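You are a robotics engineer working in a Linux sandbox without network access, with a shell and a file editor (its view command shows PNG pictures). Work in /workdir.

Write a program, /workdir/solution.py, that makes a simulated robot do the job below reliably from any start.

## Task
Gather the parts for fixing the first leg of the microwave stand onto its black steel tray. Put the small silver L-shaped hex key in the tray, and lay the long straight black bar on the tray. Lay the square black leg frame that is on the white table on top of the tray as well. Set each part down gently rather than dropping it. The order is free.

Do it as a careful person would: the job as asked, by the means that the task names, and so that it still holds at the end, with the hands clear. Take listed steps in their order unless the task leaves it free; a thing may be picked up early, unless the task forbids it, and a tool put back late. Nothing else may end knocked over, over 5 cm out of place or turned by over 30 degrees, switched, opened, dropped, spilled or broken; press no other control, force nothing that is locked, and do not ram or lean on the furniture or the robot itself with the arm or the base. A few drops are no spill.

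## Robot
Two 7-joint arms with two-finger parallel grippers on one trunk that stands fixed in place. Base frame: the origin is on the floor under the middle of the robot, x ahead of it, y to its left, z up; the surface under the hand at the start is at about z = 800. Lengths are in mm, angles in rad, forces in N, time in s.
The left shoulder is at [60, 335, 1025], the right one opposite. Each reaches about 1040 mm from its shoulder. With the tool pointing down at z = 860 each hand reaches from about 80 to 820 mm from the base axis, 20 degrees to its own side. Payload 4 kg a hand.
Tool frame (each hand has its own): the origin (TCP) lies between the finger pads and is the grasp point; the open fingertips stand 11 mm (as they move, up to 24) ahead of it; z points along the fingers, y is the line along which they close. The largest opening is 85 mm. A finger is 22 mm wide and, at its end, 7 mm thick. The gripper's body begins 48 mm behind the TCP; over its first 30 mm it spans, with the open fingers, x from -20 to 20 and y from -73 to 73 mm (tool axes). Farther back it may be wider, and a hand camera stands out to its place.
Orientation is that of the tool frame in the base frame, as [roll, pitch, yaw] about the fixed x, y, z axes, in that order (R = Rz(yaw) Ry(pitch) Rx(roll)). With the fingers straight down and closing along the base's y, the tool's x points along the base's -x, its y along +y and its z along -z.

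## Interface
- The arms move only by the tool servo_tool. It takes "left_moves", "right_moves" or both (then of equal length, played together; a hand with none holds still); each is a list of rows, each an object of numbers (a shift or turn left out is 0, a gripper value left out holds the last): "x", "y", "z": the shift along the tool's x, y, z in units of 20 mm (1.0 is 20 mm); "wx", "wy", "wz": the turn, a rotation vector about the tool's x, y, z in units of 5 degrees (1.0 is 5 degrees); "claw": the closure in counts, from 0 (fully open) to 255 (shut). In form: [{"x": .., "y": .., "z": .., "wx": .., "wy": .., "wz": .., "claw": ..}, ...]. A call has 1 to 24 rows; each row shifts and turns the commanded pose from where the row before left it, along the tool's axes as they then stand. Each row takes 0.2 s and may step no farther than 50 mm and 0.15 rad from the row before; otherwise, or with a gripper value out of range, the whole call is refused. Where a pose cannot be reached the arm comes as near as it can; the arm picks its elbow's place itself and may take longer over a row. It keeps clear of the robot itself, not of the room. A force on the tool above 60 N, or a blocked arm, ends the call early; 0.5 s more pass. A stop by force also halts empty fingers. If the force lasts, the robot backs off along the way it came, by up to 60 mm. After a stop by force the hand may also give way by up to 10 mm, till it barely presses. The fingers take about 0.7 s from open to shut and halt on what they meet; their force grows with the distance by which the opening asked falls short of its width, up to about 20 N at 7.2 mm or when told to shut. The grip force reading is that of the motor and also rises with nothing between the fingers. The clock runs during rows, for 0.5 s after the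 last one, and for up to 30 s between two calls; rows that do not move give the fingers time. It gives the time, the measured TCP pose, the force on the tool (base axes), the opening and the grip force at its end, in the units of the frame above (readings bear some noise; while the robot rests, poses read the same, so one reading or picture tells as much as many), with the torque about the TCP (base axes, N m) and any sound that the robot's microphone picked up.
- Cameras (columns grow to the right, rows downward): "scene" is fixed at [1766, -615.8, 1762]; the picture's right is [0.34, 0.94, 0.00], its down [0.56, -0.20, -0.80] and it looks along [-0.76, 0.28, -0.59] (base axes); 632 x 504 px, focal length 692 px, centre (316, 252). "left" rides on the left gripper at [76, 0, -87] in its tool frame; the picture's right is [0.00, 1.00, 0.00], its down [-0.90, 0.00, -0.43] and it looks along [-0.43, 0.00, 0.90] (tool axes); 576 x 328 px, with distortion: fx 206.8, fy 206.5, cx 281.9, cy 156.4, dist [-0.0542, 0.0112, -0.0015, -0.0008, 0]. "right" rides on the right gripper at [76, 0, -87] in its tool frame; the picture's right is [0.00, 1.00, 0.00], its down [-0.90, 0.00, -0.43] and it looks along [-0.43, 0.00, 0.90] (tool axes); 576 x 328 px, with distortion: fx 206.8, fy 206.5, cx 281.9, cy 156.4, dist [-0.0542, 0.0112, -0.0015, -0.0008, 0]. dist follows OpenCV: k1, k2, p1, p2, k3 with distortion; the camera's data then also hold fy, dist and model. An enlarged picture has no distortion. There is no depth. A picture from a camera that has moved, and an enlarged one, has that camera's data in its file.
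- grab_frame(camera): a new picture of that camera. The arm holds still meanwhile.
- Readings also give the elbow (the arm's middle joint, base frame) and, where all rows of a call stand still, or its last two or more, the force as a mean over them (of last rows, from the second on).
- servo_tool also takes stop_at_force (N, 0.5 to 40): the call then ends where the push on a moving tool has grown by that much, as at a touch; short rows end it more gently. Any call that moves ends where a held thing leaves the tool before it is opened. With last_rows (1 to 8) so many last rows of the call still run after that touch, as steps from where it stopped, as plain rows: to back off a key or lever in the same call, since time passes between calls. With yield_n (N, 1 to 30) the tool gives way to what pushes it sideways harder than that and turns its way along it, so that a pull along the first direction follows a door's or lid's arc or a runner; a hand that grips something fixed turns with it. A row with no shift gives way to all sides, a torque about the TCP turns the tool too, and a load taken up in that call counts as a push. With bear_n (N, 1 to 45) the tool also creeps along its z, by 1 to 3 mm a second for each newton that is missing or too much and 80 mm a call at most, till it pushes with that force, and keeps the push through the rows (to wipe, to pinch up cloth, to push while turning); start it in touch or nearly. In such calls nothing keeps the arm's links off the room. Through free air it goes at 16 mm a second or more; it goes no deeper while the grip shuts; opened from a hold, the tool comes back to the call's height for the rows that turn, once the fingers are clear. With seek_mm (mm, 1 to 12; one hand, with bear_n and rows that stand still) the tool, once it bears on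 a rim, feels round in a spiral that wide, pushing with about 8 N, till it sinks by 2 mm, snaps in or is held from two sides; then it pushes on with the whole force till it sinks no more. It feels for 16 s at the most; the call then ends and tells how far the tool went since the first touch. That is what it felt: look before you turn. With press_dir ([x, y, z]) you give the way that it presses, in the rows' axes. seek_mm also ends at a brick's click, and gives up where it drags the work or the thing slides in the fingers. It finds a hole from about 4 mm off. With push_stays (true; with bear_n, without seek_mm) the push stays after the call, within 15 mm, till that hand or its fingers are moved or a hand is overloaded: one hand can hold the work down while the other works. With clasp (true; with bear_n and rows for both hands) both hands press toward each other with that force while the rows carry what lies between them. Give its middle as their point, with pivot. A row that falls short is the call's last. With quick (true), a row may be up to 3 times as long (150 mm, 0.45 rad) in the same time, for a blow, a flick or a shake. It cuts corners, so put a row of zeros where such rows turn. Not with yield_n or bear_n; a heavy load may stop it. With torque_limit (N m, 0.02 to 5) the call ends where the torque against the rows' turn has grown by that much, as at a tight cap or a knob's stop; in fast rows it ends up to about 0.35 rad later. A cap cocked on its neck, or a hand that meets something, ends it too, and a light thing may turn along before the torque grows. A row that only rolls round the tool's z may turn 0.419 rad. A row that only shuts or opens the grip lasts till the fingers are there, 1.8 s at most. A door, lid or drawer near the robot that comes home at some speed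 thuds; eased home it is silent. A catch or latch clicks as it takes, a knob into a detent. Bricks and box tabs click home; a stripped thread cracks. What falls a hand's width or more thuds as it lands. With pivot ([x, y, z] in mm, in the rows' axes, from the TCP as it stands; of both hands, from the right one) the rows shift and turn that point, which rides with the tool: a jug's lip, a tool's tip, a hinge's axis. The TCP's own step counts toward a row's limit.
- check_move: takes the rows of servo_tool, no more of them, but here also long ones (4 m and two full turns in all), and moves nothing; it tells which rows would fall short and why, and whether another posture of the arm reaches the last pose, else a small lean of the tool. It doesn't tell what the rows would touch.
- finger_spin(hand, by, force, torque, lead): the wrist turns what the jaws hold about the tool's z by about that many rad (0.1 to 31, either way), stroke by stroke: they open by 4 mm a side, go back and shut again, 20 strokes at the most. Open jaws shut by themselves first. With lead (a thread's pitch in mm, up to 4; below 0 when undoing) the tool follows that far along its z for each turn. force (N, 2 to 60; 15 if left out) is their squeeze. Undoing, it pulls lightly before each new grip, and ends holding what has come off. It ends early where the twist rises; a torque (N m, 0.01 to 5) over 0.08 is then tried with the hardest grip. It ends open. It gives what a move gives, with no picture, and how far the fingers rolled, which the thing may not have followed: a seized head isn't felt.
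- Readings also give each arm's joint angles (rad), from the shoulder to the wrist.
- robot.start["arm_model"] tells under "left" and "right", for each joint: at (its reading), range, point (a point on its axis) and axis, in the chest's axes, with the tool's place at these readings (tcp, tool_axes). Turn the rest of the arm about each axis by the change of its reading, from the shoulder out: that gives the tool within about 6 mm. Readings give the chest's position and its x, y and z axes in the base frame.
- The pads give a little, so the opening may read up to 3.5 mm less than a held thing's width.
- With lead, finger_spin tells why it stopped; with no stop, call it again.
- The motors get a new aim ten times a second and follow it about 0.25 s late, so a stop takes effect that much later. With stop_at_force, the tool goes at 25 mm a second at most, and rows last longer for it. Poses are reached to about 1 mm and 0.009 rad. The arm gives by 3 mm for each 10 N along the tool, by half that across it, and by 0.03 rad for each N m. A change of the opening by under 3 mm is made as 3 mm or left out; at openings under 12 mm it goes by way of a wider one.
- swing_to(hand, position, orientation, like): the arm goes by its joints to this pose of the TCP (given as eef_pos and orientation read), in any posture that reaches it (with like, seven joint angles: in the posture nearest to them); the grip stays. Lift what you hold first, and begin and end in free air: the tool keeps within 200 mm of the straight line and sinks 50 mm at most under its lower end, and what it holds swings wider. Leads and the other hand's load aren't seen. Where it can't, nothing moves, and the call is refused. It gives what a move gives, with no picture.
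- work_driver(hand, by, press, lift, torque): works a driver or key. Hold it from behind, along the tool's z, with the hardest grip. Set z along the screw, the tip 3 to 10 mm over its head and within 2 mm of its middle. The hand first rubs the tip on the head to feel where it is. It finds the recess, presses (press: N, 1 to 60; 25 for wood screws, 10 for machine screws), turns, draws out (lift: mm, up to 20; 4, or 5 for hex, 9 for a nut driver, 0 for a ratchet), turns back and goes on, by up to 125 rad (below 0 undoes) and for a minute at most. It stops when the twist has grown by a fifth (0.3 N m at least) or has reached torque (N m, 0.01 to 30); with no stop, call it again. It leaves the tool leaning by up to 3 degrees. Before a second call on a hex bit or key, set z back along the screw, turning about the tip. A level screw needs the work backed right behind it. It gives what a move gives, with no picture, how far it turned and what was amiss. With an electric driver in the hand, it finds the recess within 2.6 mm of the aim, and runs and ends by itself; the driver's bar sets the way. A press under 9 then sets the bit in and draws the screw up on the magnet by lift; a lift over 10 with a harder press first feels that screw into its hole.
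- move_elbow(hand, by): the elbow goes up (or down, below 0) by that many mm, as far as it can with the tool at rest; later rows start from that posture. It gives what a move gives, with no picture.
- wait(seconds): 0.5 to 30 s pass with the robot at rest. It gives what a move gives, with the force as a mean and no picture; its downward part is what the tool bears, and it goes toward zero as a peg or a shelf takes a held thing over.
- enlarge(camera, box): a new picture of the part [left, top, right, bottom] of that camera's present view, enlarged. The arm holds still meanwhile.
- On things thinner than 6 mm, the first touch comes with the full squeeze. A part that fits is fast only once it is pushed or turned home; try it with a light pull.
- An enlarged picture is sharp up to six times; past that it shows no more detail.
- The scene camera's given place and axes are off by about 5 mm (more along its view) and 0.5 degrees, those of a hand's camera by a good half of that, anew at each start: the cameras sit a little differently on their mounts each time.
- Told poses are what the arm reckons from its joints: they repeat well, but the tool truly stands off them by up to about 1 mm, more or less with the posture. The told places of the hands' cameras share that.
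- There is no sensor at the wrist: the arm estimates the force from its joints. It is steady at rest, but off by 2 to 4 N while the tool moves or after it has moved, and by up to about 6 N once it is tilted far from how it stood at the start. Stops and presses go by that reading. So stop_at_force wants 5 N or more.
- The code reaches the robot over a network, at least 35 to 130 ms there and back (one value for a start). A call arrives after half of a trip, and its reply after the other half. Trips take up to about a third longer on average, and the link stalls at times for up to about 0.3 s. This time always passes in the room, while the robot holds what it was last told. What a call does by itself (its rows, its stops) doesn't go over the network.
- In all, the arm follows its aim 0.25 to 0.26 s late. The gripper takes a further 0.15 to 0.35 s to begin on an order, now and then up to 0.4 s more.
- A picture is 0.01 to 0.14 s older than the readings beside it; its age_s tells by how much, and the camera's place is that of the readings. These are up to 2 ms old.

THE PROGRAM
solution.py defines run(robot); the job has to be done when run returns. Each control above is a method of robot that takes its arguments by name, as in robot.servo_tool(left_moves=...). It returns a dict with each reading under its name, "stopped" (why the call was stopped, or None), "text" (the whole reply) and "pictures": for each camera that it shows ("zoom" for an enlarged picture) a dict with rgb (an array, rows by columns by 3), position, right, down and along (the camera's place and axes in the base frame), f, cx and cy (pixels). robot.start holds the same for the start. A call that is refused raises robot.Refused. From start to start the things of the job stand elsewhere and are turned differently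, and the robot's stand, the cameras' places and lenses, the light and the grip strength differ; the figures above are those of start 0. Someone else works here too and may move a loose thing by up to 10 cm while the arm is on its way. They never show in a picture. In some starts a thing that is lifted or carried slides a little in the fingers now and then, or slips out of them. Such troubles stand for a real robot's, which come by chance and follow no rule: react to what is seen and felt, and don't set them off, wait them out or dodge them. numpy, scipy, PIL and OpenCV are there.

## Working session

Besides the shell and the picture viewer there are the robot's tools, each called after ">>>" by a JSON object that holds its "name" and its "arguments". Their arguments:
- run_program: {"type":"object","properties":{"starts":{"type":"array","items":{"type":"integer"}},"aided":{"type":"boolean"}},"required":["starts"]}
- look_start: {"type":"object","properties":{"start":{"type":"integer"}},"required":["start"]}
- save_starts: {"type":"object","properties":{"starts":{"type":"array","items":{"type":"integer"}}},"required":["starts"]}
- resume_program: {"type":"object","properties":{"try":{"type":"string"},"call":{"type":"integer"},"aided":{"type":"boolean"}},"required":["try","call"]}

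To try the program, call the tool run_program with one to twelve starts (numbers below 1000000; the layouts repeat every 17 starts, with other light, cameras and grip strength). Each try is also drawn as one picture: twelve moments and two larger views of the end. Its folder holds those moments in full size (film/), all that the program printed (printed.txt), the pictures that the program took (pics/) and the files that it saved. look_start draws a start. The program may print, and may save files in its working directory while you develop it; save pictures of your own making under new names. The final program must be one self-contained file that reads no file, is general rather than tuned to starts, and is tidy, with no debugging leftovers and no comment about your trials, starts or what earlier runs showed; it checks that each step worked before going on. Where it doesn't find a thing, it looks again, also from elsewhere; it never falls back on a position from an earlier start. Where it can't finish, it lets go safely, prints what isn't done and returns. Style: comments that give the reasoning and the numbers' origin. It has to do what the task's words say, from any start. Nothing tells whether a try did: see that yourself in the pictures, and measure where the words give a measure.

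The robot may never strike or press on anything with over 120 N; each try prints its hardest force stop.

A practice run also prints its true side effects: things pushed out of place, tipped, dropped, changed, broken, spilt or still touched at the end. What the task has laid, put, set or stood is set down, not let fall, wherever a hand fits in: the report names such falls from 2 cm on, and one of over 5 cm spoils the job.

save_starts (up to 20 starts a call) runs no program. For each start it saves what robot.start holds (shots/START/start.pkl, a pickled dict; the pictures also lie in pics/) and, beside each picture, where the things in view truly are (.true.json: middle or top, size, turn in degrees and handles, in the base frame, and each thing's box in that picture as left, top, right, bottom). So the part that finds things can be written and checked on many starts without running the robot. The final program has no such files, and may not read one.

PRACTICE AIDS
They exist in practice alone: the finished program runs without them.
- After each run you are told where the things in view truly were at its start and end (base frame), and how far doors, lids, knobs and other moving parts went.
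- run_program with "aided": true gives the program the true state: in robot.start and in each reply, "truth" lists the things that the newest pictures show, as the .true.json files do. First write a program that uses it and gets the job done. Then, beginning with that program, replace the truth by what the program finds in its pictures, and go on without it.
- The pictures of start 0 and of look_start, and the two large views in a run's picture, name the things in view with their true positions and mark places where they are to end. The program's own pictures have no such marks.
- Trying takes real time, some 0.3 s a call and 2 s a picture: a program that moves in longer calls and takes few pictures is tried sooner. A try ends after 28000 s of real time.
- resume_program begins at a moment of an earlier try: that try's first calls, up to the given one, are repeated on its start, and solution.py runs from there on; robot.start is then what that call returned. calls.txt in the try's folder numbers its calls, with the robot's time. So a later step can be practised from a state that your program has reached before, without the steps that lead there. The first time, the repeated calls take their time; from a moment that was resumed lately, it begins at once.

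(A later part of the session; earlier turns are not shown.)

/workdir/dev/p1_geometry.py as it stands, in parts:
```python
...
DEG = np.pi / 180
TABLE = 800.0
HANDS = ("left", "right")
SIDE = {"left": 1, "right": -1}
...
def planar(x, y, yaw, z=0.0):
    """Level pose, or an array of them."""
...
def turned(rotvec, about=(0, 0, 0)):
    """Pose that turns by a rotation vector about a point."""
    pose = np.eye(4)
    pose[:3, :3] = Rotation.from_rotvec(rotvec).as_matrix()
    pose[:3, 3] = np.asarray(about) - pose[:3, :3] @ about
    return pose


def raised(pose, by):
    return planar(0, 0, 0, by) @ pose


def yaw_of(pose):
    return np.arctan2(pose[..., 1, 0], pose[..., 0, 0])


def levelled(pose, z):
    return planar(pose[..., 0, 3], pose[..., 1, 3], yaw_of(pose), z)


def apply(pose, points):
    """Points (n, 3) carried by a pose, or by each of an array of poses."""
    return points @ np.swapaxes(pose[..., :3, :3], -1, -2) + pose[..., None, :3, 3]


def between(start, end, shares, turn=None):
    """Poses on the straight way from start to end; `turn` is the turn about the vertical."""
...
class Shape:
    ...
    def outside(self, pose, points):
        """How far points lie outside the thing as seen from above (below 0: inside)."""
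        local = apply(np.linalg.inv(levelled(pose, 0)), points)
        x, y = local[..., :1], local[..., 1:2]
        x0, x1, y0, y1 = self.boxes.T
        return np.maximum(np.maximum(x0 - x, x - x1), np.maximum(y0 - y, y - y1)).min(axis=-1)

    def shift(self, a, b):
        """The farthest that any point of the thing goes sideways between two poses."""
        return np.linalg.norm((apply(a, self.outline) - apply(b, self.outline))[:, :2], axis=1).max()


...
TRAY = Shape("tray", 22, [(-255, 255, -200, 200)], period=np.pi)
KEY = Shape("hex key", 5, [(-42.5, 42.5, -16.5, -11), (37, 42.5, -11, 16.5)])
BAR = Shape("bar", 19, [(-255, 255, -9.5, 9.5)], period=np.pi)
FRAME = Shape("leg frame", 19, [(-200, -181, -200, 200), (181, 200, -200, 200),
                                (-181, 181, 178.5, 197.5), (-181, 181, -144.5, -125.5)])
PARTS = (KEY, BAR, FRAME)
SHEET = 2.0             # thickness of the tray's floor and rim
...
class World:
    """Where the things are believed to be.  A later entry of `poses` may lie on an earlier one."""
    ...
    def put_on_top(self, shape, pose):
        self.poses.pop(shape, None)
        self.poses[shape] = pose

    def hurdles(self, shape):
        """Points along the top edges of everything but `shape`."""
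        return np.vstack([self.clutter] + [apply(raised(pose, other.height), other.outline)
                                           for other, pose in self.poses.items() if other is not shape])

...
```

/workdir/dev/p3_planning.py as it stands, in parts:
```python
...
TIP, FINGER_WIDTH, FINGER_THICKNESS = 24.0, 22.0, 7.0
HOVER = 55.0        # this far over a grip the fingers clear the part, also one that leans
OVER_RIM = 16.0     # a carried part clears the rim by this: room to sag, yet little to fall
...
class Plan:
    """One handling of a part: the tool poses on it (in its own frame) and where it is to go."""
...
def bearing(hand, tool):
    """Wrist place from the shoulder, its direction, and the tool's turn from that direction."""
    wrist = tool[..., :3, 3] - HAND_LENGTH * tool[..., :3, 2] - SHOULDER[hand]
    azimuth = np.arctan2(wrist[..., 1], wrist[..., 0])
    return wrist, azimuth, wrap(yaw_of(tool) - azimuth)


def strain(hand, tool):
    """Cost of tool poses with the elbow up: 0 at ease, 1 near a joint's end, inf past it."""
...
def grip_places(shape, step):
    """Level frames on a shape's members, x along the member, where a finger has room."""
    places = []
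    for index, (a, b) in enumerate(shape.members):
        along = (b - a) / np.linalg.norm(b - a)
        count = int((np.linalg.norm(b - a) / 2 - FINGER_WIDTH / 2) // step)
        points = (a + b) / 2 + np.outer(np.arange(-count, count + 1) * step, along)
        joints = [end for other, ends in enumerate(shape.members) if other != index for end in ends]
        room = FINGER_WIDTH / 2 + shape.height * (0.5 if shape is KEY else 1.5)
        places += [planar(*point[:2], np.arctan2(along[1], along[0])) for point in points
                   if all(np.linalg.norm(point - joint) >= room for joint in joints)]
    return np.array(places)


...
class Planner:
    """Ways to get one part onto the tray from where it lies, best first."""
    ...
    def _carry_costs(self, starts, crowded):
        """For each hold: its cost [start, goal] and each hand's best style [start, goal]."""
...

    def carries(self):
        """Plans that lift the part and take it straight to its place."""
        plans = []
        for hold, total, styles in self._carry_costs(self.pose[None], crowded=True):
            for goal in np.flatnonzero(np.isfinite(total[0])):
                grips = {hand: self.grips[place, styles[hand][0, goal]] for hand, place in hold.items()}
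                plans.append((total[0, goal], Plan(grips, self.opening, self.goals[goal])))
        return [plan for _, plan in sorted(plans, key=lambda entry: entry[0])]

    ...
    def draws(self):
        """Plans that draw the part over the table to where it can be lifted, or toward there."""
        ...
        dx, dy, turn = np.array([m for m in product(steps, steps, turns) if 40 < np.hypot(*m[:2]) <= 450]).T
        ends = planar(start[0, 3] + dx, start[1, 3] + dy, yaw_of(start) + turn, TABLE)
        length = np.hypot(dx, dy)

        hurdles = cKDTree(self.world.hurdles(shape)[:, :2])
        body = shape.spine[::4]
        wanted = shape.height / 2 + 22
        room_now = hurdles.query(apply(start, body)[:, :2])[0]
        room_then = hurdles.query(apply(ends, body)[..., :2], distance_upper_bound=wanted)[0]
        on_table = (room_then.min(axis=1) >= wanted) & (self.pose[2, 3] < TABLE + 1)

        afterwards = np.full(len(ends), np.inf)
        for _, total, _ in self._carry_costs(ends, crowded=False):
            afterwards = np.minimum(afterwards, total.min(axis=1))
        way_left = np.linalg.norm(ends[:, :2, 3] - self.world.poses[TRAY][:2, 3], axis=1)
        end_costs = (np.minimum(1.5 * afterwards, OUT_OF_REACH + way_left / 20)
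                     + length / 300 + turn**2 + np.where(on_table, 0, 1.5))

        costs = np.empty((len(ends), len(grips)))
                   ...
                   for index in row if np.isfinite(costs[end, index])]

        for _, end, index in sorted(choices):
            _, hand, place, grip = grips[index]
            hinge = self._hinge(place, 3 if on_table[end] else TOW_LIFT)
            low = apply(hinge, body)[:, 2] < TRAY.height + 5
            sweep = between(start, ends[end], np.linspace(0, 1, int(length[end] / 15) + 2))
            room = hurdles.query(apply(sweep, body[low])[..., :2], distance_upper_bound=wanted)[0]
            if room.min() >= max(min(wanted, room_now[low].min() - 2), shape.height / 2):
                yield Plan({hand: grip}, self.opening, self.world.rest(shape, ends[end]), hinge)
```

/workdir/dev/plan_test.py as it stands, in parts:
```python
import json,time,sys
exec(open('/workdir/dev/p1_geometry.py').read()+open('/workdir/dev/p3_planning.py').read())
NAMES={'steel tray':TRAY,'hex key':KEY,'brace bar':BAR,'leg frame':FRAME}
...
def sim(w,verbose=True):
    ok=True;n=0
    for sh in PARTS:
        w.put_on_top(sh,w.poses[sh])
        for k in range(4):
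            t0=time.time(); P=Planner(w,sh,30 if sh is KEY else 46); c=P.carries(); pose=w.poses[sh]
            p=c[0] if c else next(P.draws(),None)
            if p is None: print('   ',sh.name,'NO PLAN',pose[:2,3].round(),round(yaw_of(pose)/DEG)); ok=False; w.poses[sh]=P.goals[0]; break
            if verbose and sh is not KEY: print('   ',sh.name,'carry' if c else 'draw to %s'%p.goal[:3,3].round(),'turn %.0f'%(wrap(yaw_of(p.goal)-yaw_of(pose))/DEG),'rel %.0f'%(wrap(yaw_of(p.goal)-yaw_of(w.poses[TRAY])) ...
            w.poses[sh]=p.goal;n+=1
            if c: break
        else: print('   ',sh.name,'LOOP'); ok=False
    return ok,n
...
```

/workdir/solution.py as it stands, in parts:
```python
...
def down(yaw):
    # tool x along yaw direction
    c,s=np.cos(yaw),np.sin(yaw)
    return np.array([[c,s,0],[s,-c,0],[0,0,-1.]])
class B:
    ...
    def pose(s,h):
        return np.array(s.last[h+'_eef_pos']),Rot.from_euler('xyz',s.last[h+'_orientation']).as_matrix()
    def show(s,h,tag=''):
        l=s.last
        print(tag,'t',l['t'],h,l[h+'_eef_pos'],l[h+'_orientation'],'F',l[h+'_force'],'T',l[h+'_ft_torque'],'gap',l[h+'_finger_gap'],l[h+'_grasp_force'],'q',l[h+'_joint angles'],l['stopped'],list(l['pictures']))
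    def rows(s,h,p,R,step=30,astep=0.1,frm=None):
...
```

```bash
cd /workdir; python3 - <<'EOF'
p='dev/p3_planning.py'
s=open(p).read()
s=s.replace('''    places = []
    for index, (a, b) in enumerate(shape.members):
        along = (b - a) / np.linalg.norm(b - a)
        count = int((np.linalg.norm(b - a) / 2 - FINGER_WIDTH / 2) // step)
        points = (a + b) / 2 + np.outer(np.arange(-count, count + 1) * step, along)
        joints = [end for other, ends in enumerate(shape.members) if other != index for end in ends]
        room = FINGER_WIDTH / 2 + shape.height * (0.5 if shape is KEY else 1.5)
        places += [planar(*point[:2], np.arctan2(along[1], along[0])) for point in points
                   if all(np.linalg.norm(point - joint) >= room for joint in joints)]
''','''    ends = np.vstack(shape.members)
    room = FINGER_WIDTH / 2 + shape.height * (0.5 if shape is KEY else 1.5)
    places = []
    for a, b in shape.members:
        along = (b - a) / np.linalg.norm(b - a)
        count = int(np.linalg.norm(b - a) / 2 // step)
        for point in (a + b) / 2 + np.outer(np.arange(-count, count + 1) * step, along):
            if np.linalg.norm(ends - point, axis=1).min() >= room:
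                places.append(planar(*point[:2], np.arctan2(along[1], along[0])))
''')
s=s.replace('''    def carries(self):
        """Plans that lift the part and take it straight to its place."""
        plans = []
        for hold, total, styles in self._carry_costs(self.pose[None], crowded=True):''','''    def carries(self, start):
        """Plans that lift the part and take it straight to its place."""
        plans = []
        for hold, total, styles in self._carry_costs(start[None], crowded=True):''')
s=s.replace('''        room_then = hurdles.query(apply(ends, body)[..., :2], distance_upper_bound=wanted)[0]
        on_table = (room_then.min(axis=1) >= wanted) & (self.pose[2, 3] < TABLE + 1)
''','''        room_then = hurdles.query(apply(ends, body)[..., :2], distance_upper_bound=self.opening)[0]
        on_table = (room_then.min(axis=1) >= self.opening) & (self.pose[2, 3] < TABLE + 1)
''')
s=s.replace('''            if room.min() >= max(min(wanted, room_now[low].min() - 2), shape.height / 2):
                yield Plan({hand: grip}, self.opening, self.world.rest(shape, ends[end]), hinge)
''','''            if room.min() < max(min(wanted, room_now[low].min() - 2), shape.height / 2):
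                continue
            goal = self.world.rest(shape, ends[end])
            if np.isinf(afterwards[end]) or self.carries(goal):
                yield Plan({hand: grip}, self.opening, goal, hinge)
''')
open(p,'w').write(s)
s=open('dev/plan_test.py').read().replace('P.carries();','P.carries(P.pose);')
open('dev/plan_test.py','w').write(s)
EOF
cat > dev/p4_motion.py <<'EOF'
# ---------------------------------------------------------------------------- the arms

ROW_MM, ROW_ANGLE, MAX_ROWS = 20.0, 5 * DEG, 24     # servo_tool's units and limit
FREE, LOADED, CLOSE, TOUCH = (40, 0.13), (14, 0.04), (5, 0.03), (1.6, 0.02)  # mm and rad a row
TOUCH_FORCE = 7.0       # above the 2 to 4 N by which the force reading wanders


def rows_along(start, poses):
    """servo_tool rows that lead from `start` through `poses`."""
    rows = []
    for pose in poses:
        step = np.linalg.inv(start) @ pose
        values = np.r_[step[:3, 3] / ROW_MM, Rotation.from_matrix(step[:3, :3]).as_rotvec() / ROW_ANGLE]
        rows.append(dict(zip(("x", "y", "z", "wx", "wy", "wz"), map(float, values))))
        start = pose
    return rows


def wrist_turn(hand, start, end):
    """Turn about the vertical between two tool poses, the way round that the wrist allows."""
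    return sum(bearing(hand, end)[1:]) - sum(bearing(hand, start)[1:])


def row_count(start, end, speed, turn=0.0):
    angle = Rotation.from_matrix((planar(0, 0, turn) @ start)[:3, :3].T @ end[:3, :3]).magnitude()
    distance = np.linalg.norm(end[:3, 3] - start[:3, 3])
    return int(max(distance / speed[0], (abs(turn) + angle) / speed[1])) + 1


class Arms:
    """Moves the hands to poses and keeps the newest readings."""

    def __init__(self, robot):
        self.robot, self.state = robot, robot.start
        # Rows count from the commanded pose, which the measured one only approximates.
        self.aim = {hand: self.tool(hand) for hand in HANDS}
        self.parked = set()

    def tool(self, hand):
        pose = np.eye(4)
        pose[:3, :3] = Rotation.from_euler("xyz", self.state[hand + "_orientation"]).as_matrix()
        pose[:3, 3] = self.state[hand + "_eef_pos"]
        return pose

    def gap(self, hand):
        return self.state[hand + "_finger_gap"]

    def _servo(self, rows, **options):
        self.state = self.robot.servo_tool(**{hand + "_moves": rows[hand] for hand in rows}, **options)
        trace(self, rows, options)  #DEV

    def follow(self, paths, **options):
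        """Lead the hands through equally long lists of poses; False if they did not get there."""
        self.parked -= set(paths)
        for first in range(0, len(next(iter(paths.values()))), MAX_ROWS):
            pieces = {hand: path[first:first + MAX_ROWS] for hand, path in paths.items()}
            self._servo({hand: rows_along(self.aim[hand], piece) for hand, piece in pieces.items()}, **options)
            short = False
            for hand, piece in pieces.items():
                missed = np.linalg.norm(self.tool(hand)[:3, 3] - piece[-1][:3, 3]) > 8
                lost_aim = self.state["stopped"] or missed or hand + " hand out of reach" in self.state["text"]
                self.aim[hand] = self.tool(hand) if lost_aim else piece[-1]
                short |= missed
            if self.state["stopped"] or short:
                return False
        return True

    def _paths(self, starts, ends, speed):
        turns = {hand: wrist_turn(hand, starts[hand], ends[hand]) for hand in ends}
        count = max(row_count(starts[hand], ends[hand], speed, turns[hand]) for hand in ends)
        shares = np.arange(1, count + 1) / count
        return {hand: between(starts[hand], ends[hand], shares, turns[hand]) for hand in ends}

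    def go(self, ends, speed, **options):
        return self.follow(self._paths(self.aim, ends, speed), **options)

    def can_go(self, stations):
        """Whether the robot's own check passes the hands through these stations."""
        at, rows = self.aim, {hand: [] for hand in stations[0]}
        for ends in stations:
            for hand, path in self._paths(at, ends, (200, 0.8)).items():
                rows[hand] += rows_along(at[hand], path)
            at = ends
        try:
            reply = self.robot.check_move(**{hand + "_moves": rows[hand][:MAX_ROWS] for hand in rows})
        except self.robot.Refused:
            return False
        print("   check:", reply["text"][:230])  #DEV
        return "would fall short" not in reply["text"]

    def rise(self, hands, by):
        self.go({hand: raised(self.aim[hand], by) for hand in hands}, LOADED)

    def set_fingers(self, hands, opening):
        """Open or shut; 0 to 255 counts span 85 to 0 mm.  Still rows cover the gripper's delay."""
        count = round(255 * (1 - opening / 85))
        self._servo({hand: [{"claw": count}, {}, {}, {}] for hand in hands})

    def park(self, hand):
        """Beside the work and out of the scene camera's way, elbow up, wrist in mid-range."""
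        if hand in self.parked:
            return
        # A swing may sink by 50 mm, so it begins well above the things on the table.
        low = TABLE + 150 - self.tool(hand)[2, 3]
        if low > 0:
            self.go({hand: self.lookout(hand, self.aim[hand], low)}, FREE)
        place, yaw = [300, 560 * SIDE[hand], TABLE + 280], 0.7 * SIDE[hand]
        try:
            self.state = self.robot.swing_to(hand=hand, position=place, orientation=[np.pi, 0, yaw],
                                             like=[-0.75, 0.1, 0, 1.7, 0, 1.3, 0])
            self.aim[hand] = self.tool(hand)
            trace(self, [hand], "swing")  #DEV
        except self.robot.Refused:
            print("swing refused")  #DEV
            self.go({hand: planar(*place[:2], yaw, place[2]) @ turned([np.pi, 0, 0])}, FREE)
        self.parked.add(hand)

    @staticmethod
    def lookout(hand, tool, height):
        """The tool pose `height` higher, drawn toward the shoulder as far as reach demands."""
        azimuth = bearing(hand, tool)[1]
        back = np.arange(0, 200, 10)
        poses = planar(-back * np.cos(azimuth), -back * np.sin(azimuth), 0, height) @ tool
        return poses[np.argmin(strain(hand, poses) + back / 40)]


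# ---------------------------------------------------------------------------- the job

LOOK_HEIGHT = 120.0     # from this far over a grip the hand camera takes in most of a part
TRIES = 10              # handlings of one part before it is given up


class Job:
    def __init__(self, robot):
        self.arms = Arms(robot)
        self.world = World()
        self.eyes = Eyes(robot, self.arms, self.world)

    def in_place(self, shape):
        """Whether the part, as last seen, lies level and well within the tray."""
        pose, tray = self.world.poses[shape], self.world.poses[TRAY]
        if shape is FRAME:
            centred = np.linalg.norm(pose[:2, 3] - tray[:2, 3]) < 50
            return centred and apply(pose, shape.outline)[:, 2].min() > TABLE + TRAY.height - 4
        return TRAY.outside(tray, apply(pose, shape.outline)).max() < -8 and pose[2, 3] < TABLE + SHEET + 1

    def holds(self, shape, hand):
        """The gap may read 3.5 mm under the part's width, or over it if the part is cocked."""
        return max(shape.height - 5, 1.2) < self.arms.gap(hand) < shape.height + 8

    def choose(self, shape):
        """The best plan that the robot's own check passes, with narrower fingers if need be."""
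        pose = self.world.poses[shape]
        for slack in (26, 12):
            planner = Planner(self.world, shape, shape.height + slack)
            for plans in (planner.carries(pose), planner.draws()):
                for plan in islice(plans, 8):
                    stations = [raised(pose, HOVER), pose, raised(plan.goal, 30), plan.goal]
                    if self.arms.can_go([{hand: station @ grip for hand, grip in plan.grips.items()}
                                         for station in stations]):
                        return plan
        return None

    def take(self, shape, plan):
        """Shut the fingers on the part.  False if it is no longer where the plan expects it."""
        arms, hands, planned = self.arms, list(plan.grips), self.world.poses[shape]

        def tools(pose):
            return {hand: pose @ grip for hand, grip in plan.grips.items()}

        arms.set_fingers(hands, plan.opening)
        arms.go({hand: arms.lookout(hand, tool, LOOK_HEIGHT) for hand, tool in tools(planned).items()}, FREE)
        if not self.eyes.locate(shape, hands) or shape.shift(planned, self.world.poses[shape]) > 25:
            return False
        pose = self.world.poses[shape]
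        if not (arms.go(tools(raised(pose, shape.height + 20)), LOADED)
                and arms.go(tools(pose), CLOSE, stop_at_force=10)):
            return False
        # Someone may have moved the part while the hands came down.
        if not self.eyes.locate(shape, hands) or shape.shift(pose, self.world.poses[shape]) > 14:
            return False
        self.world.poses[shape] = pose
        arms.set_fingers(hands, 0)
        return all(self.holds(shape, hand) for hand in hands)

    def lead(self, shape, grips, end, speed, **options):
        """Move the held part to `end`, easing in and out.  False if it stopped short or was lost."""
        start = self.world.poses[shape]
        count = max(row_count(start @ grip, end @ grip, speed) for grip in grips.values())
        pace = np.r_[0.3, 0.7, np.ones(max(count - 2, 0)), 0.7, 0.3]
        way = between(start, end, np.cumsum(pace) / pace.sum())
        arrived = self.arms.follow({hand: way @ grip for hand, grip in grips.items()}, **options)
        hand = next(iter(grips))
        self.world.poses[shape] = end if arrived else self.arms.aim[hand] @ np.linalg.inv(grips[hand])
        return arrived and all(self.holds(shape, hand) for hand in grips)

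    def carry(self, shape, plan):
        """Lift the part just over the rim and bring it above its place."""
        world = self.world
        goal_on_tray = np.linalg.inv(world.poses[TRAY]) @ plan.goal
        height = max(world.hurdles(shape)[:, 2].max(), world.poses[shape][2, 3]) + OVER_RIM
        if not (self.lead(shape, plan.grips, levelled(world.poses[shape], height), CLOSE)
                and self.lead(shape, plan.grips, levelled(plan.goal, height), LOADED)):
            return
        # The tray is loose too: follow it if it has been moved.
        self.eyes.locate(TRAY)
        goal = world.poses[TRAY] @ goal_on_tray
        if shape.shift(goal, plan.goal) > 8:
            self.lead(shape, plan.grips, levelled(goal, height), LOADED)

    def draw(self, shape, plan):
        """Raise the gripped side and pull the part along, its far edge sliding on the table."""
        if self.lead(shape, plan.grips, levelled(self.world.poses[shape], TABLE) @ plan.hinge, CLOSE):
            self.lead(shape, plan.grips, levelled(plan.goal, TABLE) @ plan.hinge, LOADED)

    def set_down(self, shape, plan):
        """Lower what is still held till it is borne, so that nothing falls when the fingers open."""
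        grips = {hand: grip for hand, grip in plan.grips.items() if self.holds(shape, hand)}
        empty = set(plan.grips) - set(grips)
        if empty:
            print(f"The {shape.name} slipped out of the fingers.")
            self.arms.rise(empty, 30)
        rest = self.world.rest(shape, self.world.poses[shape])
        if grips:
            # Aiming 3 mm too deep makes sure of contact; the arm gives that much at 10 N.
            self.lead(shape, grips, raised(rest, -3), TOUCH, stop_at_force=TOUCH_FORCE)
        self.world.poses[shape] = rest

    def let_go(self, plan):
        arms = self.arms
        arms.set_fingers(plan.grips, plan.opening)
        arms.rise(plan.grips, HOVER)
        arms.go({hand: arms.lookout(hand, arms.aim[hand], LOOK_HEIGHT - HOVER) for hand in plan.grips}, FREE)

    def gather(self, shape):
        """Handle one part till it is seen in its place."""
        for _ in range(TRIES):
            for hand in HANDS:
                self.arms.park(hand)
            if not (self.eyes.locate(TRAY) and self.eyes.locate(shape)):
                return
            if self.in_place(shape):
                return
            self.world.put_on_top(shape, self.world.poses[shape])
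            plan = self.choose(shape)
            if plan is None:
                return
            show_plan(shape, plan, self.world)  #DEV
            if self.take(shape, plan):
                if plan.hinge is None:
                    self.carry(shape, plan)
                else:
                    self.draw(shape, plan)
                self.set_down(shape, plan)
            self.let_go(plan)
            self.eyes.locate(shape, list(plan.grips))


def run(robot):
    job = Job(robot)
    job.eyes.survey()
    for shape in PARTS:
        job.gather(shape)
    for shape in PARTS:
        print(shape.name, job.in_place(shape))
EOF
cat > dev/devtools.py <<'EOF'
import pickle
np.set_printoptions(precision=1, suppress=True, linewidth=200)
NAMES={'steel tray':TRAY,'hex key':KEY,'brace bar':BAR,'leg frame':FRAME}
LOG=open('log.txt','w')
_print=print
def print(*a):
    _print(*a,file=LOG,flush=True)
    if not str(a[0]).startswith(' '): _print(*a)
def trace(arms,rows,opt):
    l=arms.state
    extra=[x for x in l['text'].split('\n') if not x.startswith(('t:','left_','right_','chest')) and 'joints allow' not in x]
    for h in rows:
        n=len(rows[h]) if isinstance(rows,dict) else 0
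        print('   ',l['t'],h[0],n,l[h+'_eef_pos'],'F',l[h+'_force'],'T',l[h+'_ft_torque'],'gap',l[h+'_finger_gap'],l[h+'_grasp_force'],'q',np.array(l[h+'_joint angles']),opt or '')
    if extra: print('      !!',' | '.join(extra)[:400])
def fmt(p): return f"{p[:3,3]} yaw {yaw_of(p)/DEG:.1f} tilt {np.degrees(np.arccos(min(1,abs(p[2,2])))):.1f}"
def show_plan(shape,plan,world):
    pose=world.poses[shape]; o=[]
    for h,g in plan.grips.items():
        T=pose@g; o.append(f"{h[0]} at {g[:2,3].round()} tilt {np.degrees(np.arcsin(T[2,0])):.0f} lean {np.degrees(np.arcsin(T[2,1])):.0f}")
    print(' PLAN',shape.name,'carry' if plan.hinge is None else 'draw',fmt(plan.goal),'; '.join(o))
EOF
cat > dev/p2_aided.py <<'EOF'
class Eyes:
    def __init__(s,robot,arms,world):
        s.robot,s.arms,s.world=robot,arms,world; s.n=0
    def dump(s,tag,pics,truth,prior):
        d=dict(tag=tag,truth=truth,prior=prior,state={k:v for k,v in s.arms.state.items() if k not in('pictures','truth')},pics={k:{**p,'rgb':cv2.imencode('.png',p['rgb'])[1]} for k,p in pics.items()})
        pickle.dump(d,open(f'look{s.n:02d}.pkl','wb')); s.n+=1
    def zoom(s,centre,r):
        c=s.robot.start['pictures']['scene']; a=np.linspace(0,2*np.pi,16)
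        P=np.c_[centre[0]+r*np.cos(a),centre[1]+r*np.sin(a),a*0+TABLE]-c['position']
        u=c['cx']+c['f']*(P@c['right'])/(P@c['along']); v=c['cy']+c['f']*(P@c['down'])/(P@c['along'])
        return s.robot.enlarge(camera='scene',box=[int(max(0,u.min())),int(max(0,v.min())),int(min(632,u.max())),int(min(504,v.max()))])
    def survey(s):
        tr=s.robot.start['truth']
        s.dump('start',s.robot.start['pictures'],tr,{})
        for h in HANDS: s.arms.park(h)
        r=s.robot.grab_frame(camera='scene'); s.dump('parked',r['pictures'],r['truth'],{})
        tr=tr+r['truth']
        for n,sh in NAMES.items():
            t=[t for t in tr if t['name']==n][-1]; s.world.poses[sh]=planar(*t['centre'][:2],t['yaw']*DEG,TABLE)
        s.world.clutter=np.array([[t['centre'][0]+d,t['centre'][1],816] for t in tr if t['name']=='screw' for d in (-18,-9,0,9,18)],float)
    def locate(s,shape,hands=()):
        old=s.world.poses[shape]
        r=s.zoom(old[:2,3],shape.radius+120); pics={'scene':r['pictures']['zoom']}; tr=list(r['truth'])
        for h in hands:
            r=s.robot.grab_frame(camera=h); pics[h]=r['pictures'][h]; tr+=r['truth']
        s.dump(shape.name,pics,tr,{k.name:v for k,v in s.world.poses.items()})
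        t=[t for t in tr if NAMES.get(t['name']) is shape]
        if not t: print(' not in view',shape.name); return True
        t=t[-1]; s.world.poses[shape]=s.world.rest(shape,planar(*t['centre'][:2],t['yaw']*DEG))
        print('  see',shape.name,fmt(s.world.poses[shape]),'shift %.0f'%shape.shift(old,s.world.poses[shape]),'true',t['centre'][2],t['tilt'],t['foot_top_z'])
        return True
EOF
cat dev/p1_geometry.py dev/devtools.py dev/p2_aided.py dev/p3_planning.py dev/p4_motion.py > solution.py; python3 dev/plan_test.py | grep -c "LOOP\|NO PLAN"
```

```text
0
```

>>> {"name": "run_program", "arguments": {"starts": [0], "aided": true}}

```text
start 0: the program ran to its end; ended at 334 s after 239 calls; force stops 0; side effects: hex key was let fall 2 cm into its place; picture: runs/005_start0/film.png
truly, at the start (base frame, mm): hex key middle [534.0, 479.0, 802.0], turned -80.0 degrees; steel tray middle [387.0, 72.0, 811.0], turned 95.0 degrees; brace bar middle [802.0, -25.0, 809.0], turned 70.0 degrees; leg frame middle [679.0, -521.0, 809.0], turned -11.0 degrees; screw middle [365.0, -331.0, 805.0], turned -116.0 degrees; screw middle [363.0, -347.0, 805.0], turned -116.0 degrees; screw middle [345.0, -404.0, 805.0], turned 56.0 degrees; screw middle [337.0, -412.0, 805.0], turned -121.0 degrees; screw middle [331.0, -423.0, 805.0], turned 59.0 degrees; screw middle [325.0, -432.0, 805.0], turned -123.0 degrees
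truly, at the end (base frame, mm): hex key middle [483.0, 358.0, 804.0], turned -54.0 degrees; steel tray middle [387.0, 72.0, 811.0], turned 95.0 degrees; brace bar middle [386.0, 73.0, 811.0], turned 130.0 degrees; leg frame middle [389.0, 72.0, 831.0], turned -11.0 degrees; screw middle [325.0, -432.0, 805.0], turned -123.0 degrees; screw middle [331.0, -423.0, 805.0], turned 59.0 degrees; screw middle [337.0, -412.0, 805.0], turned -121.0 degrees; screw middle [345.0, -404.0, 805.0], turned 56.0 degrees; screw middle [363.0, -347.0, 805.0], turned -116.0 degrees; screw middle [365.0, -331.0, 805.0], turned -116.0 degrees
The hex key slipped out of the fingers.
hex key False
bar True
leg frame True
```

```bash
cd /workdir; sed 's/ T \[[^]]*\]//; s/ q \[[^]]*\]//' runs/005_start0/log.txt | cut -c1-330 | head -48; echo ...; grep -n 'PLAN\|!!' runs/005_start0/log.txt | cut -c1-170 | tail -12
```

```text
    8.0 l 0 [300.2, 560.1, 1079.9] F [0.2, -0.4, 0.4] gap 85.2 0.0 swing
    15.6 r 0 [299.7, -560.4, 1080.4] F [-0.7, 0.2, 0.2] gap 85.2 0.2 swing
  see tray [387.  72. 800.] yaw 95.0 tilt 0.0 shift 0 true 811.0 0 [800.0, 822.0]
  see hex key [534. 479. 800.] yaw -80.0 tilt 0.0 shift 0 true 802.0 0 [800.0, 805.0]
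   check: every row is in reach
 PLAN hex key carry [277.4  62.4 802. ] yaw -85.0 tilt 0.0 l at [ 14. -14.] tilt 0 lean 0
    18.3 l 4 [300.3, 560.0, 1080.0] F [-0.9, -0.2, 0.5] gap 30.9 0.2 
    22.2 l 17 [523.4, 462.6, 945.4] F [-1.2, -0.1, 0.3] gap 30.9 0.1 
  see hex key [534. 479. 800.] yaw -80.0 tilt 0.0 shift 0 true 802.0 0 [800.0, 805.0]
    24.4 l 7 [522.8, 463.7, 849.9] F [-0.6, 0.5, 2.8] gap 30.9 0.0 
    26.1 l 6 [523.1, 463.8, 825.1] F [-0.9, -1.1, 0.8] gap 30.9 0.0 {'stop_at_force': 10}
  see hex key [534. 479. 800.] yaw -80.0 tilt 0.0 shift 0 true 802.0 0 [800.0, 805.0]
    32.5 l 4 [524.0, 463.6, 828.5] F [-1.1, -0.6, 6.7] gap 0.0 10.4 
    34.8 l 4 [523.8, 463.6, 828.7] F [-0.3, -0.6, 0.4] gap 30.9 0.1 
    36.2 l 4 [522.4, 463.5, 880.8] F [-1.0, -0.4, -0.7] gap 30.9 0.0 
    37.2 l 2 [522.5, 463.2, 945.9] F [0.1, 0.7, 0.7] gap 30.9 0.1 
  see hex key [535. 479. 800.] yaw -80.0 tilt 0.0 shift 1 true 802.0 0 [800.0, 805.0]
    38.1 l 1 [523.0, 463.4, 949.7] F [-0.9, 0.2, 0.4] gap 30.9 0.1 
    42.9 l 0 [299.5, 559.9, 1080.2] F [-0.7, 0.1, 0.0] gap 30.9 0.0 swing
  see tray [387.  72. 800.] yaw 95.0 tilt 0.0 shift 0 true 811.0 0 [800.0, 822.0]
  see hex key [535. 479. 800.] yaw -80.0 tilt 0.0 shift 0 true 802.0 0 [800.0, 805.0]
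   check: every row is in reach
 PLAN hex key carry [277.4  62.4 802. ] yaw -85.0 tilt 0.0 l at [ 14. -14.] tilt 0 lean 0
    44.9 l 4 [299.8, 559.9, 1080.0] F [-0.6, 0.1, 0.0] gap 30.9 0.1 
    49.0 l 17 [523.9, 462.2, 944.6] F [-1.0, -0.5, 0.2] gap 30.9 0.1 
  see hex key [535. 479. 800.] yaw -80.0 tilt 0.0 shift 0 true 802.0 0 [800.0, 805.0]
    51.1 l 7 [523.1, 461.9, 849.0] F [-0.4, -1.0, 1.4] gap 30.9 0.0 
    52.9 l 6 [523.7, 462.4, 823.7] F [-0.5, -0.1, 1.3] gap 30.9 0.0 {'stop_at_force': 10}
  see hex key [535. 479. 800.] yaw -80.0 tilt 0.0 shift 0 true 802.0 0 [800.0, 805.0]
    55.0 l 4 [523.7, 462.4, 824.1] F [-0.8, 0.4, 2.1] gap 5.7 18.4 
    57.6 l 10 [524.0, 462.6, 862.0] F [-0.2, -0.8, -0.9] gap 5.7 18.1 
    60.8 l 24 [429.0, 310.5, 862.6] F [-1.6, -0.1, 0.7] gap 0.0 16.4 
      !! stopped in row 14 (left hand): the held thing left the tool; the commanded pose is now the measured one
The hex key slipped out of the fingers.
    61.9 l 3 [428.5, 310.1, 893.2] F [-1.2, -1.3, 0.0] gap 0.0 16.6 
    63.9 l 4 [428.7, 310.1, 893.1] F [-1.1, -1.3, 0.1] gap 30.9 0.1 
    65.2 l 4 [428.9, 310.3, 947.6] F [-0.8, 0.1, -0.6] gap 30.9 0.0 
    66.2 l 2 [429.0, 310.8, 1012.8] F [-0.5, 1.0, -0.1] gap 30.9 0.1 
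  see hex key [471.  358.  811.8] yaw -52.5 tilt 24.0 shift 65 true 804.0 125 [778.0, 831.0]
    70.5 l 0 [299.9, 560.5, 1079.8] F [0.2, -0.9, -0.3] gap 30.9 0.0 swing
  see tray [387.  72. 800.] yaw 95.0 tilt 0.0 shift 0 true 811.0 0 [800.0, 822.0]
  see hex key [471.  358.  811.8] yaw -52.5 tilt 24.0 shift 0 true 804.0 125 [778.0, 831.0]
   check: every row is in reach
 PLAN hex key carry [277.4  62.4 802. ] yaw -55.0 tilt 0.0 l at [-21. -14.] tilt 19 lean 13
    72.5 l 4 [300.2, 560.4, 1079.8] F [0.1, -1.0, -0.2] gap 30.9 0.1 
    76.3 l 16 [448.0, 376.6, 950.7] F [-0.7, -0.3, -0.4] gap 30.9 0.1 
  see hex key [471.  358.  811.8] yaw -52.5 tilt 24.0 shift 0 true 804.0 125 [778.0, 831.0]
    78.4 l 7 [448.1, 377.2, 855.3] F [-0.8, -0.5, -0.5] gap 30.9 0.1 
...
119: PLAN hex key carry [277.4  62.4 802. ] yaw -55.0 tilt 0.0 l at [-21. -14.] tilt 19 lean 13
125:      !! stopped in row 6 (left hand): the force on the tool changed by as much as was asked; the commanded pose now lies on the row's line, as far along as the tool 
134: PLAN hex key carry [277.4  62.4 802. ] yaw -55.0 tilt 0.0 l at [-21. -14.] tilt 19 lean 13
140:      !! stopped in row 6 (left hand): the force on the tool changed by as much as was asked; the commanded pose now lies on the row's line, as far along as the tool 
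149: PLAN hex key carry [277.4  62.4 802. ] yaw -55.0 tilt 0.0 l at [ -7. -14.] tilt 18 lean 41
155:      !! stopped in row 6 (left hand): the force on the tool changed by as much as was asked; the commanded pose now lies on the row's line, as far along as the tool 
164: PLAN bar carry [387.  72. 802.] yaw 130.0 tilt 0.0 r at [-14.   0.] tilt 36 lean 0
178:      !! stopped in row 9 (right hand): the force on the tool changed by as much as was asked; the commanded pose now lies on the row's line, as far along as the tool
189: PLAN leg frame draw [ 504.  -396.   811.5] yaw -11.0 tilt 2.7 r at [-190.  110.] tilt 0 lean 0
200:      !! stopped in row 22 (right hand): the force on the tool changed by as much as was asked; the commanded pose now lies on the row's line, as far along as the too
209: PLAN leg frame carry [387.  72. 822.] yaw -11.0 tilt 0.0 l at [ -4. 188.] tilt 11 lean -3; r at [   0. -135.] tilt -1 lean -3
231:      !! stopped in row 18 (left hand): the force on the tool changed by as much as was asked; the commanded pose now lies on the row's line, as far along as the tool
```

```bash
cd /workdir; cat > dev/showlook.py <<'EOF'
import sys,pickle,cv2,numpy as np
run=sys.argv[1]; rows=[]
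for n in sys.argv[2:]:
    d=pickle.load(open(f'{run}/look{int(n):02d}.pkl','rb'))
    ims=[]
    for k,p in d['pics'].items():
        im=cv2.imdecode(p['rgb'],1)[...,::-1]
        if im.shape[0]!=328: im=cv2.resize(im,(411,328),interpolation=cv2.INTER_AREA)
        ims.append(im)
    rows.append(np.hstack(ims)); print(n,d['tag'],[t for t in d.get('truth') or [] if t['name'].endswith(d['tag'])][:1])
w=max(r.shape[1] for r in rows)
cv2.imwrite('/workdir/pics/a.png',np.vstack([np.pad(r,((0,0),(0,w-r.shape[1]),(0,0))) for r in rows]))
EOF
python3 dev/showlook.py runs/005_start0 5 11 14
```

```text
5 hex key [{'name': 'hex key', 'centre': [534.0, 479.0, 802.0], 'size': [85.0, 33.0, 5.0], 'yaw': -80.0, 'tilt': 0, 'foot_top_z': [800.0, 805.0]}]
11 hex key [{'name': 'hex key', 'centre': [471.0, 358.0, 804.0], 'size': [85.0, 33.0, 5.0], 'yaw': -55.0, 'tilt': 125, 'foot_top_z': [778.0, 831.0]}]
14 hex key [{'name': 'hex key', 'centre': [471.0, 358.0, 804.0], 'size': [85.0, 33.0, 5.0], 'yaw': -55.0, 'tilt': 125, 'foot_top_z': [778.0, 831.0]}]
```

View /workdir/pics/a.png

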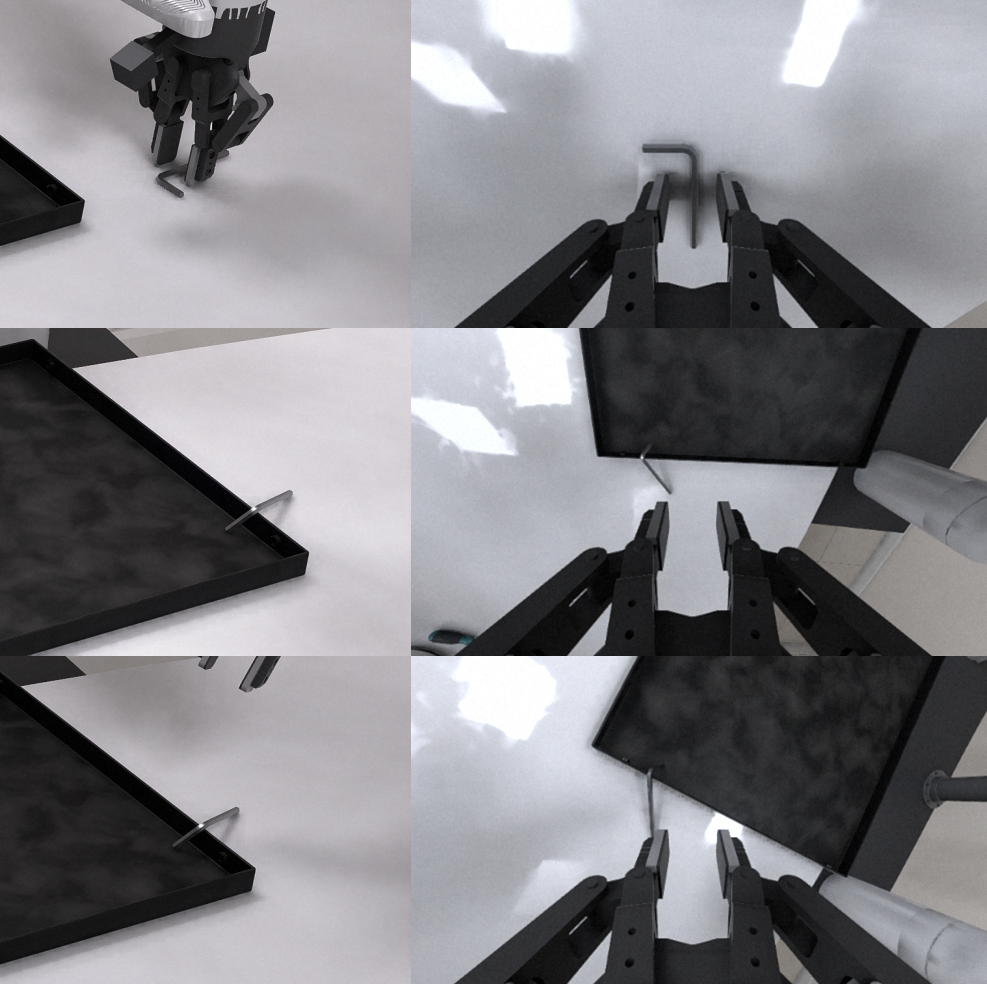

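```bash
cd /workdir; cat dev/p1_geometry.py dev/devtools.py dev/p2_aided.py dev/p3_planning.py dev/p4_motion.py > solution.py; cat >> solution.py <<'EOF'

def run(robot):
    job=Job(robot); job.eyes.survey(); arms=job.arms; w=job.world; h='left'
    def key():
        r=robot.enlarge(camera=h,box=[200,100,370,260]); t=[t for t in r['truth'] if t['name']=='hex key'][0]
        return t
    for k,(depth,op) in enumerate(((0.3,20),(-0.7,20),(-2,20),(-3.5,20),(-1.5,30))):
        pose=w.poses[KEY]
        g=planar(12,-13.75,0,TIP)@turned([np.pi,0,0])
        if abs(bearing(h,pose@g)[2])>1.9: g=g@planar(0,0,np.pi)
        T=pose@g
        arms.set_fingers([h],op)
        arms.go({h:raised(T,25)},FREE); arms.go({h:raised(T,5)},CLOSE)
        arms.go({h:raised(T,depth)},TOUCH)
        a=(arms.state[h+'_eef_pos'][2],arms.state[h+'_force'][2])
        arms.set_fingers([h],0)
        print('depth',depth,'z,F before',a,'after',arms.state[h+'_eef_pos'][2],arms.state[h+'_force'][2],'gap',arms.gap(h),arms.state[h+'_grasp_force'])
        arms.go({h:raised(T,18)},CLOSE); t=key(); print('lifted',arms.gap(h),arms.state[h+'_eef_pos'][2],t['centre'],t['tilt'],t['foot_top_z'])
        gaps=[]
        for i in range(2):
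            for d in ((-150,60),(0,0)):
                arms.go({h:planar(*d,0,18)@T},LOADED); gaps.append(arms.gap(h))
        t=key(); print('moved',gaps,arms.state[h+'_eef_pos'][2],t['centre'],t['tilt'],t['foot_top_z'])
        if arms.gap(h)>1: arms.go({h:raised(T,0)},TOUCH,stop_at_force=7)
        arms.set_fingers([h],20); arms.rise([h],30)
        t=key(); w.poses[KEY]=planar(*t['centre'][:2],t['yaw']*DEG,TABLE)
EOF
```

```text
(no output)
```

>>> {"name": "run_program", "arguments": {"starts": [0,1,6], "aided": true}}

```text
start 0: the program ran to its end; ended at 143 s after 79 calls; force stops 0; side effects: none; picture: runs/006_start0/film.png
truly, at the start (base frame, mm): hex key middle [534.0, 479.0, 802.0], turned -80.0 degrees; steel tray middle [387.0, 72.0, 811.0], turned 95.0 degrees; brace bar middle [802.0, -25.0, 809.0], turned 70.0 degrees; leg frame middle [679.0, -521.0, 809.0], turned -11.0 degrees; screw middle [365.0, -331.0, 805.0], turned -116.0 degrees; screw middle [363.0, -347.0, 805.0], turned -116.0 degrees; screw middle [345.0, -404.0, 805.0], turned 56.0 degrees; screw middle [337.0, -412.0, 805.0], turned -121.0 degrees; screw middle [331.0, -423.0, 805.0], turned 59.0 degrees; screw middle [325.0, -432.0, 805.0], turned -123.0 degrees
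truly, at the end (base frame, mm): hex key middle [431.0, 578.0, 802.0], turned -60.0 degrees; steel tray middle [387.0, 72.0, 811.0], turned 95.0 degrees; brace bar middle [802.0, -25.0, 809.0], turned 70.0 degrees; leg frame middle [679.0, -521.0, 809.0], turned -11.0 degrees; screw middle [325.0, -432.0, 805.0], turned -123.0 degrees; screw middle [331.0, -423.0, 805.0], turned 59.0 degrees; screw middle [337.0, -412.0, 805.0], turned -121.0 degrees; screw middle [345.0, -404.0, 805.0], turned 56.0 degrees; screw middle [363.0, -347.0, 805.0], turned -116.0 degrees; screw middle [365.0, -331.0, 805.0], turned -116.0 degrees
depth 0.3 z,F before (825.4, 2.0) after 828.6 5.5 gap 0.0 10.0
lifted 0.0 837.2 [536.0, 480.0, 802.0] 0 [800.0, 805.0]
moved [0.0, 0.0, 0.0, 0.0] 841.6 [536.0, 480.0, 802.0] 0 [800.0, 805.0]
depth -0.7 z,F before (824.0, 3.0) after 824.1 3.8 gap 5.7 18.4
lifted 5.7 841.7 [536.0, 479.0, 820.0] 0 [817.0, 823.0]
moved [0.0, 0.0, 0.0, 0.0] 841.3 [508.0, 511.0, 802.0] 0 [800.0, 805.0]
depth -2 z,F before (823.9, 5.2) after 823.9 6.0 gap 5.7 18.3
lifted 5.7 842.3 [508.0, 511.0, 821.0] 0 [818.0, 823.0]
moved [5.7, 5.7, 5.7, 5.7] 842.0 [508.0, 511.0, 820.0] 0 [818.0, 823.0]
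depth -3.5 z,F before (824.0, 7.8) after 824.0 9.1 gap 5.7 17.8
lifted 4.8 842.4 [506.0, 511.0, 827.0] 33 [816.0, 838.0]
moved [4.8, 0.0, 0.0, 0.0] 841.9 [453.0, 556.0, 802.0] 0 [800.0, 805.0]
depth -1.5 z,F before (823.4, 3.6) after 824.1 5.7 gap 5.7 18.6
lifted 5.7 841.2 [452.0, 556.0, 820.0] 0 [817.0, 822.0]
moved [5.7, 5.7, 5.7, 0.0] 842.0 [431.0, 578.0, 802.0] 0 [800.0, 805.0]

start 1: the program ran to its end; ended at 142 s after 78 calls; force stops 0; side effects: none; picture: runs/006_start1/film.png
truly, at the start (base frame, mm): hex key middle [603.0, 490.0, 802.0], turned 64.0 degrees; steel tray middle [411.0, 65.0, 811.0], turned -169.0 degrees; brace bar middle [892.0, 1.0, 809.0], turned 125.0 degrees; leg frame middle [703.0, -543.0, 809.0], turned 93.0 degrees; screw middle [365.0, -331.0, 805.0], turned -116.0 degrees; screw middle [363.0, -347.0, 805.0], turned -116.0 degrees; screw middle [345.0, -404.0, 805.0], turned 56.0 degrees; screw middle [337.0, -413.0, 805.0], turned -121.0 degrees; screw middle [331.0, -423.0, 805.0], turned 59.0 degrees; screw middle [325.0, -433.0, 805.0], turned -123.0 degrees
truly, at the end (base frame, mm): hex key middle [362.0, 585.0, 802.0], turned 71.0 degrees; steel tray middle [411.0, 65.0, 811.0], turned -169.0 degrees; brace bar middle [892.0, 1.0, 809.0], turned 125.0 degrees; leg frame middle [703.0, -543.0, 809.0], turned 93.0 degrees; screw middle [325.0, -433.0, 805.0], turned -123.0 degrees; screw middle [331.0, -423.0, 805.0], turned 59.0 degrees; screw middle [337.0, -413.0, 805.0], turned -121.0 degrees; screw middle [345.0, -404.0, 805.0], turned 56.0 degrees; screw middle [363.0, -347.0, 805.0], turned -116.0 degrees; screw middle [365.0, -331.0, 805.0], turned -116.0 degrees
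depth 0.3 z,F before (823.9, 0.9) after 827.9 3.7 gap 0.0 24.5
lifted 0.0 836.0 [603.0, 489.0, 802.0] 0 [800.0, 805.0]
moved [0.0, 0.0, 0.0, 0.0] 842.4 [603.0, 489.0, 802.0] 0 [800.0, 805.0]
depth -0.7 z,F before (824.0, 1.7) after 827.6 5.1 gap 0.0 25.5
lifted 0.0 836.9 [602.0, 489.0, 802.0] 0 [800.0, 805.0]
moved [0.0, 0.0, 0.0, 0.0] 841.9 [602.0, 489.0, 802.0] 0 [800.0, 805.0]
depth -2 z,F before (823.3, 2.9) after 823.5 4.6 gap 5.4 33.5
lifted 5.4 842.3 [601.0, 489.0, 821.0] 0 [819.0, 824.0]
moved [5.4, 5.4, 0.0, 0.0] 842.5 [456.0, 549.0, 802.0] 0 [800.0, 805.0]
depth -3.5 z,F before (823.4, 4.4) after 823.5 6.2 gap 5.4 33.0
lifted 5.4 842.7 [456.0, 548.0, 822.0] 0 [819.0, 824.0]
moved [5.4, 5.4, 0.0, 0.0] 842.0 [362.0, 585.0, 802.0] 180 [800.0, 805.0]
depth -1.5 z,F before (823.0, 2.5) after 823.3 4.7 gap 0.0 28.1
lifted 0.0 842.2 [362.0, 585.0, 802.0] 180 [800.0, 805.0]
moved [0.0, 0.0, 0.0, 0.0] 842.3 [362.0, 585.0, 802.0] 180 [800.0, 805.0]

start 6: the program ran to its end; ended at 140 s after 79 calls; force stops 0; side effects: hex key on the floor; picture: runs/006_start6/film.png
truly, at the start (base frame, mm): hex key middle [497.0, 534.0, 802.0], turned 26.0 degrees; steel tray middle [374.0, 104.0, 811.0], turned 3.0 degrees; brace bar middle [712.0, 116.0, 809.0], turned -87.0 degrees; leg frame middle [717.0, -491.0, 809.0], turned 15.0 degrees; screw middle [315.0, -331.0, 805.0], turned -116.0 degrees; screw middle [313.0, -347.0, 805.0], turned -116.0 degrees; screw middle [295.0, -404.0, 805.0], turned 56.0 degrees
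truly, at the end (base frame, mm): hex key middle [693.0, 609.0, 2.0], turned 73.0 degrees; steel tray middle [374.0, 104.0, 811.0], turned 3.0 degrees; brace bar middle [712.0, 116.0, 809.0], turned -87.0 degrees; leg frame middle [717.0, -491.0, 809.0], turned 15.0 degrees; screw middle [275.0, -433.0, 805.0], turned -123.0 degrees; screw middle [281.0, -423.0, 805.0], turned 59.0 degrees; screw middle [287.0, -413.0, 805.0], turned -121.0 degrees; screw middle [295.0, -404.0, 805.0], turned 56.0 degrees; screw middle [313.0, -347.0, 805.0], turned -116.0 degrees; screw middle [315.0, -331.0, 805.0], turned -116.0 degrees
depth 0.3 z,F before (824.9, 4.3) after 825.0 4.3 gap 5.6 20.0
lifted 5.6 842.4 [496.0, 534.0, 820.0] 0 [817.0, 822.0]
moved [5.6, 5.6, 0.0, 0.0] 841.8 [331.0, 615.0, 802.0] 0 [800.0, 805.0]
depth -0.7 z,F before (824.9, 5.6) after 825.0 5.8 gap 5.6 20.4
lifted 5.6 842.4 [331.0, 615.0, 820.0] 0 [817.0, 822.0]
moved [5.6, 5.6, 5.6, 5.6] 842.2 [331.0, 615.0, 820.0] 0 [817.0, 822.0]
depth -2 z,F before (824.8, 6.0) after 825.0 5.5 gap 5.6 20.1
lifted 5.6 842.6 [330.0, 615.0, 820.0] 0 [817.0, 823.0]
moved [0.0, 0.0, 0.0, 0.0] 842.2 [299.0, 643.0, 802.0] 0 [800.0, 805.0]
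depth -3.5 z,F before (824.7, 11.4) after 825.0 10.8 gap 5.6 20.4
lifted 5.6 842.5 [298.0, 643.0, 820.0] 0 [818.0, 823.0]
moved [0.0, 0.0, 0.0, 0.0] 841.7 [185.0, 711.0, 802.0] 0 [800.0, 805.0]
depth -1.5 z,F before (824.3, 3.3) after 825.0 8.2 gap 5.6 20.5
lifted 5.6 842.7 [184.0, 711.0, 821.0] 2 [818.0, 824.0]
moved [0.0, 0.0, 0.0, 0.0] 841.7 [693.0, 609.0, 2.0] 0 [0.0, 5.0]
```

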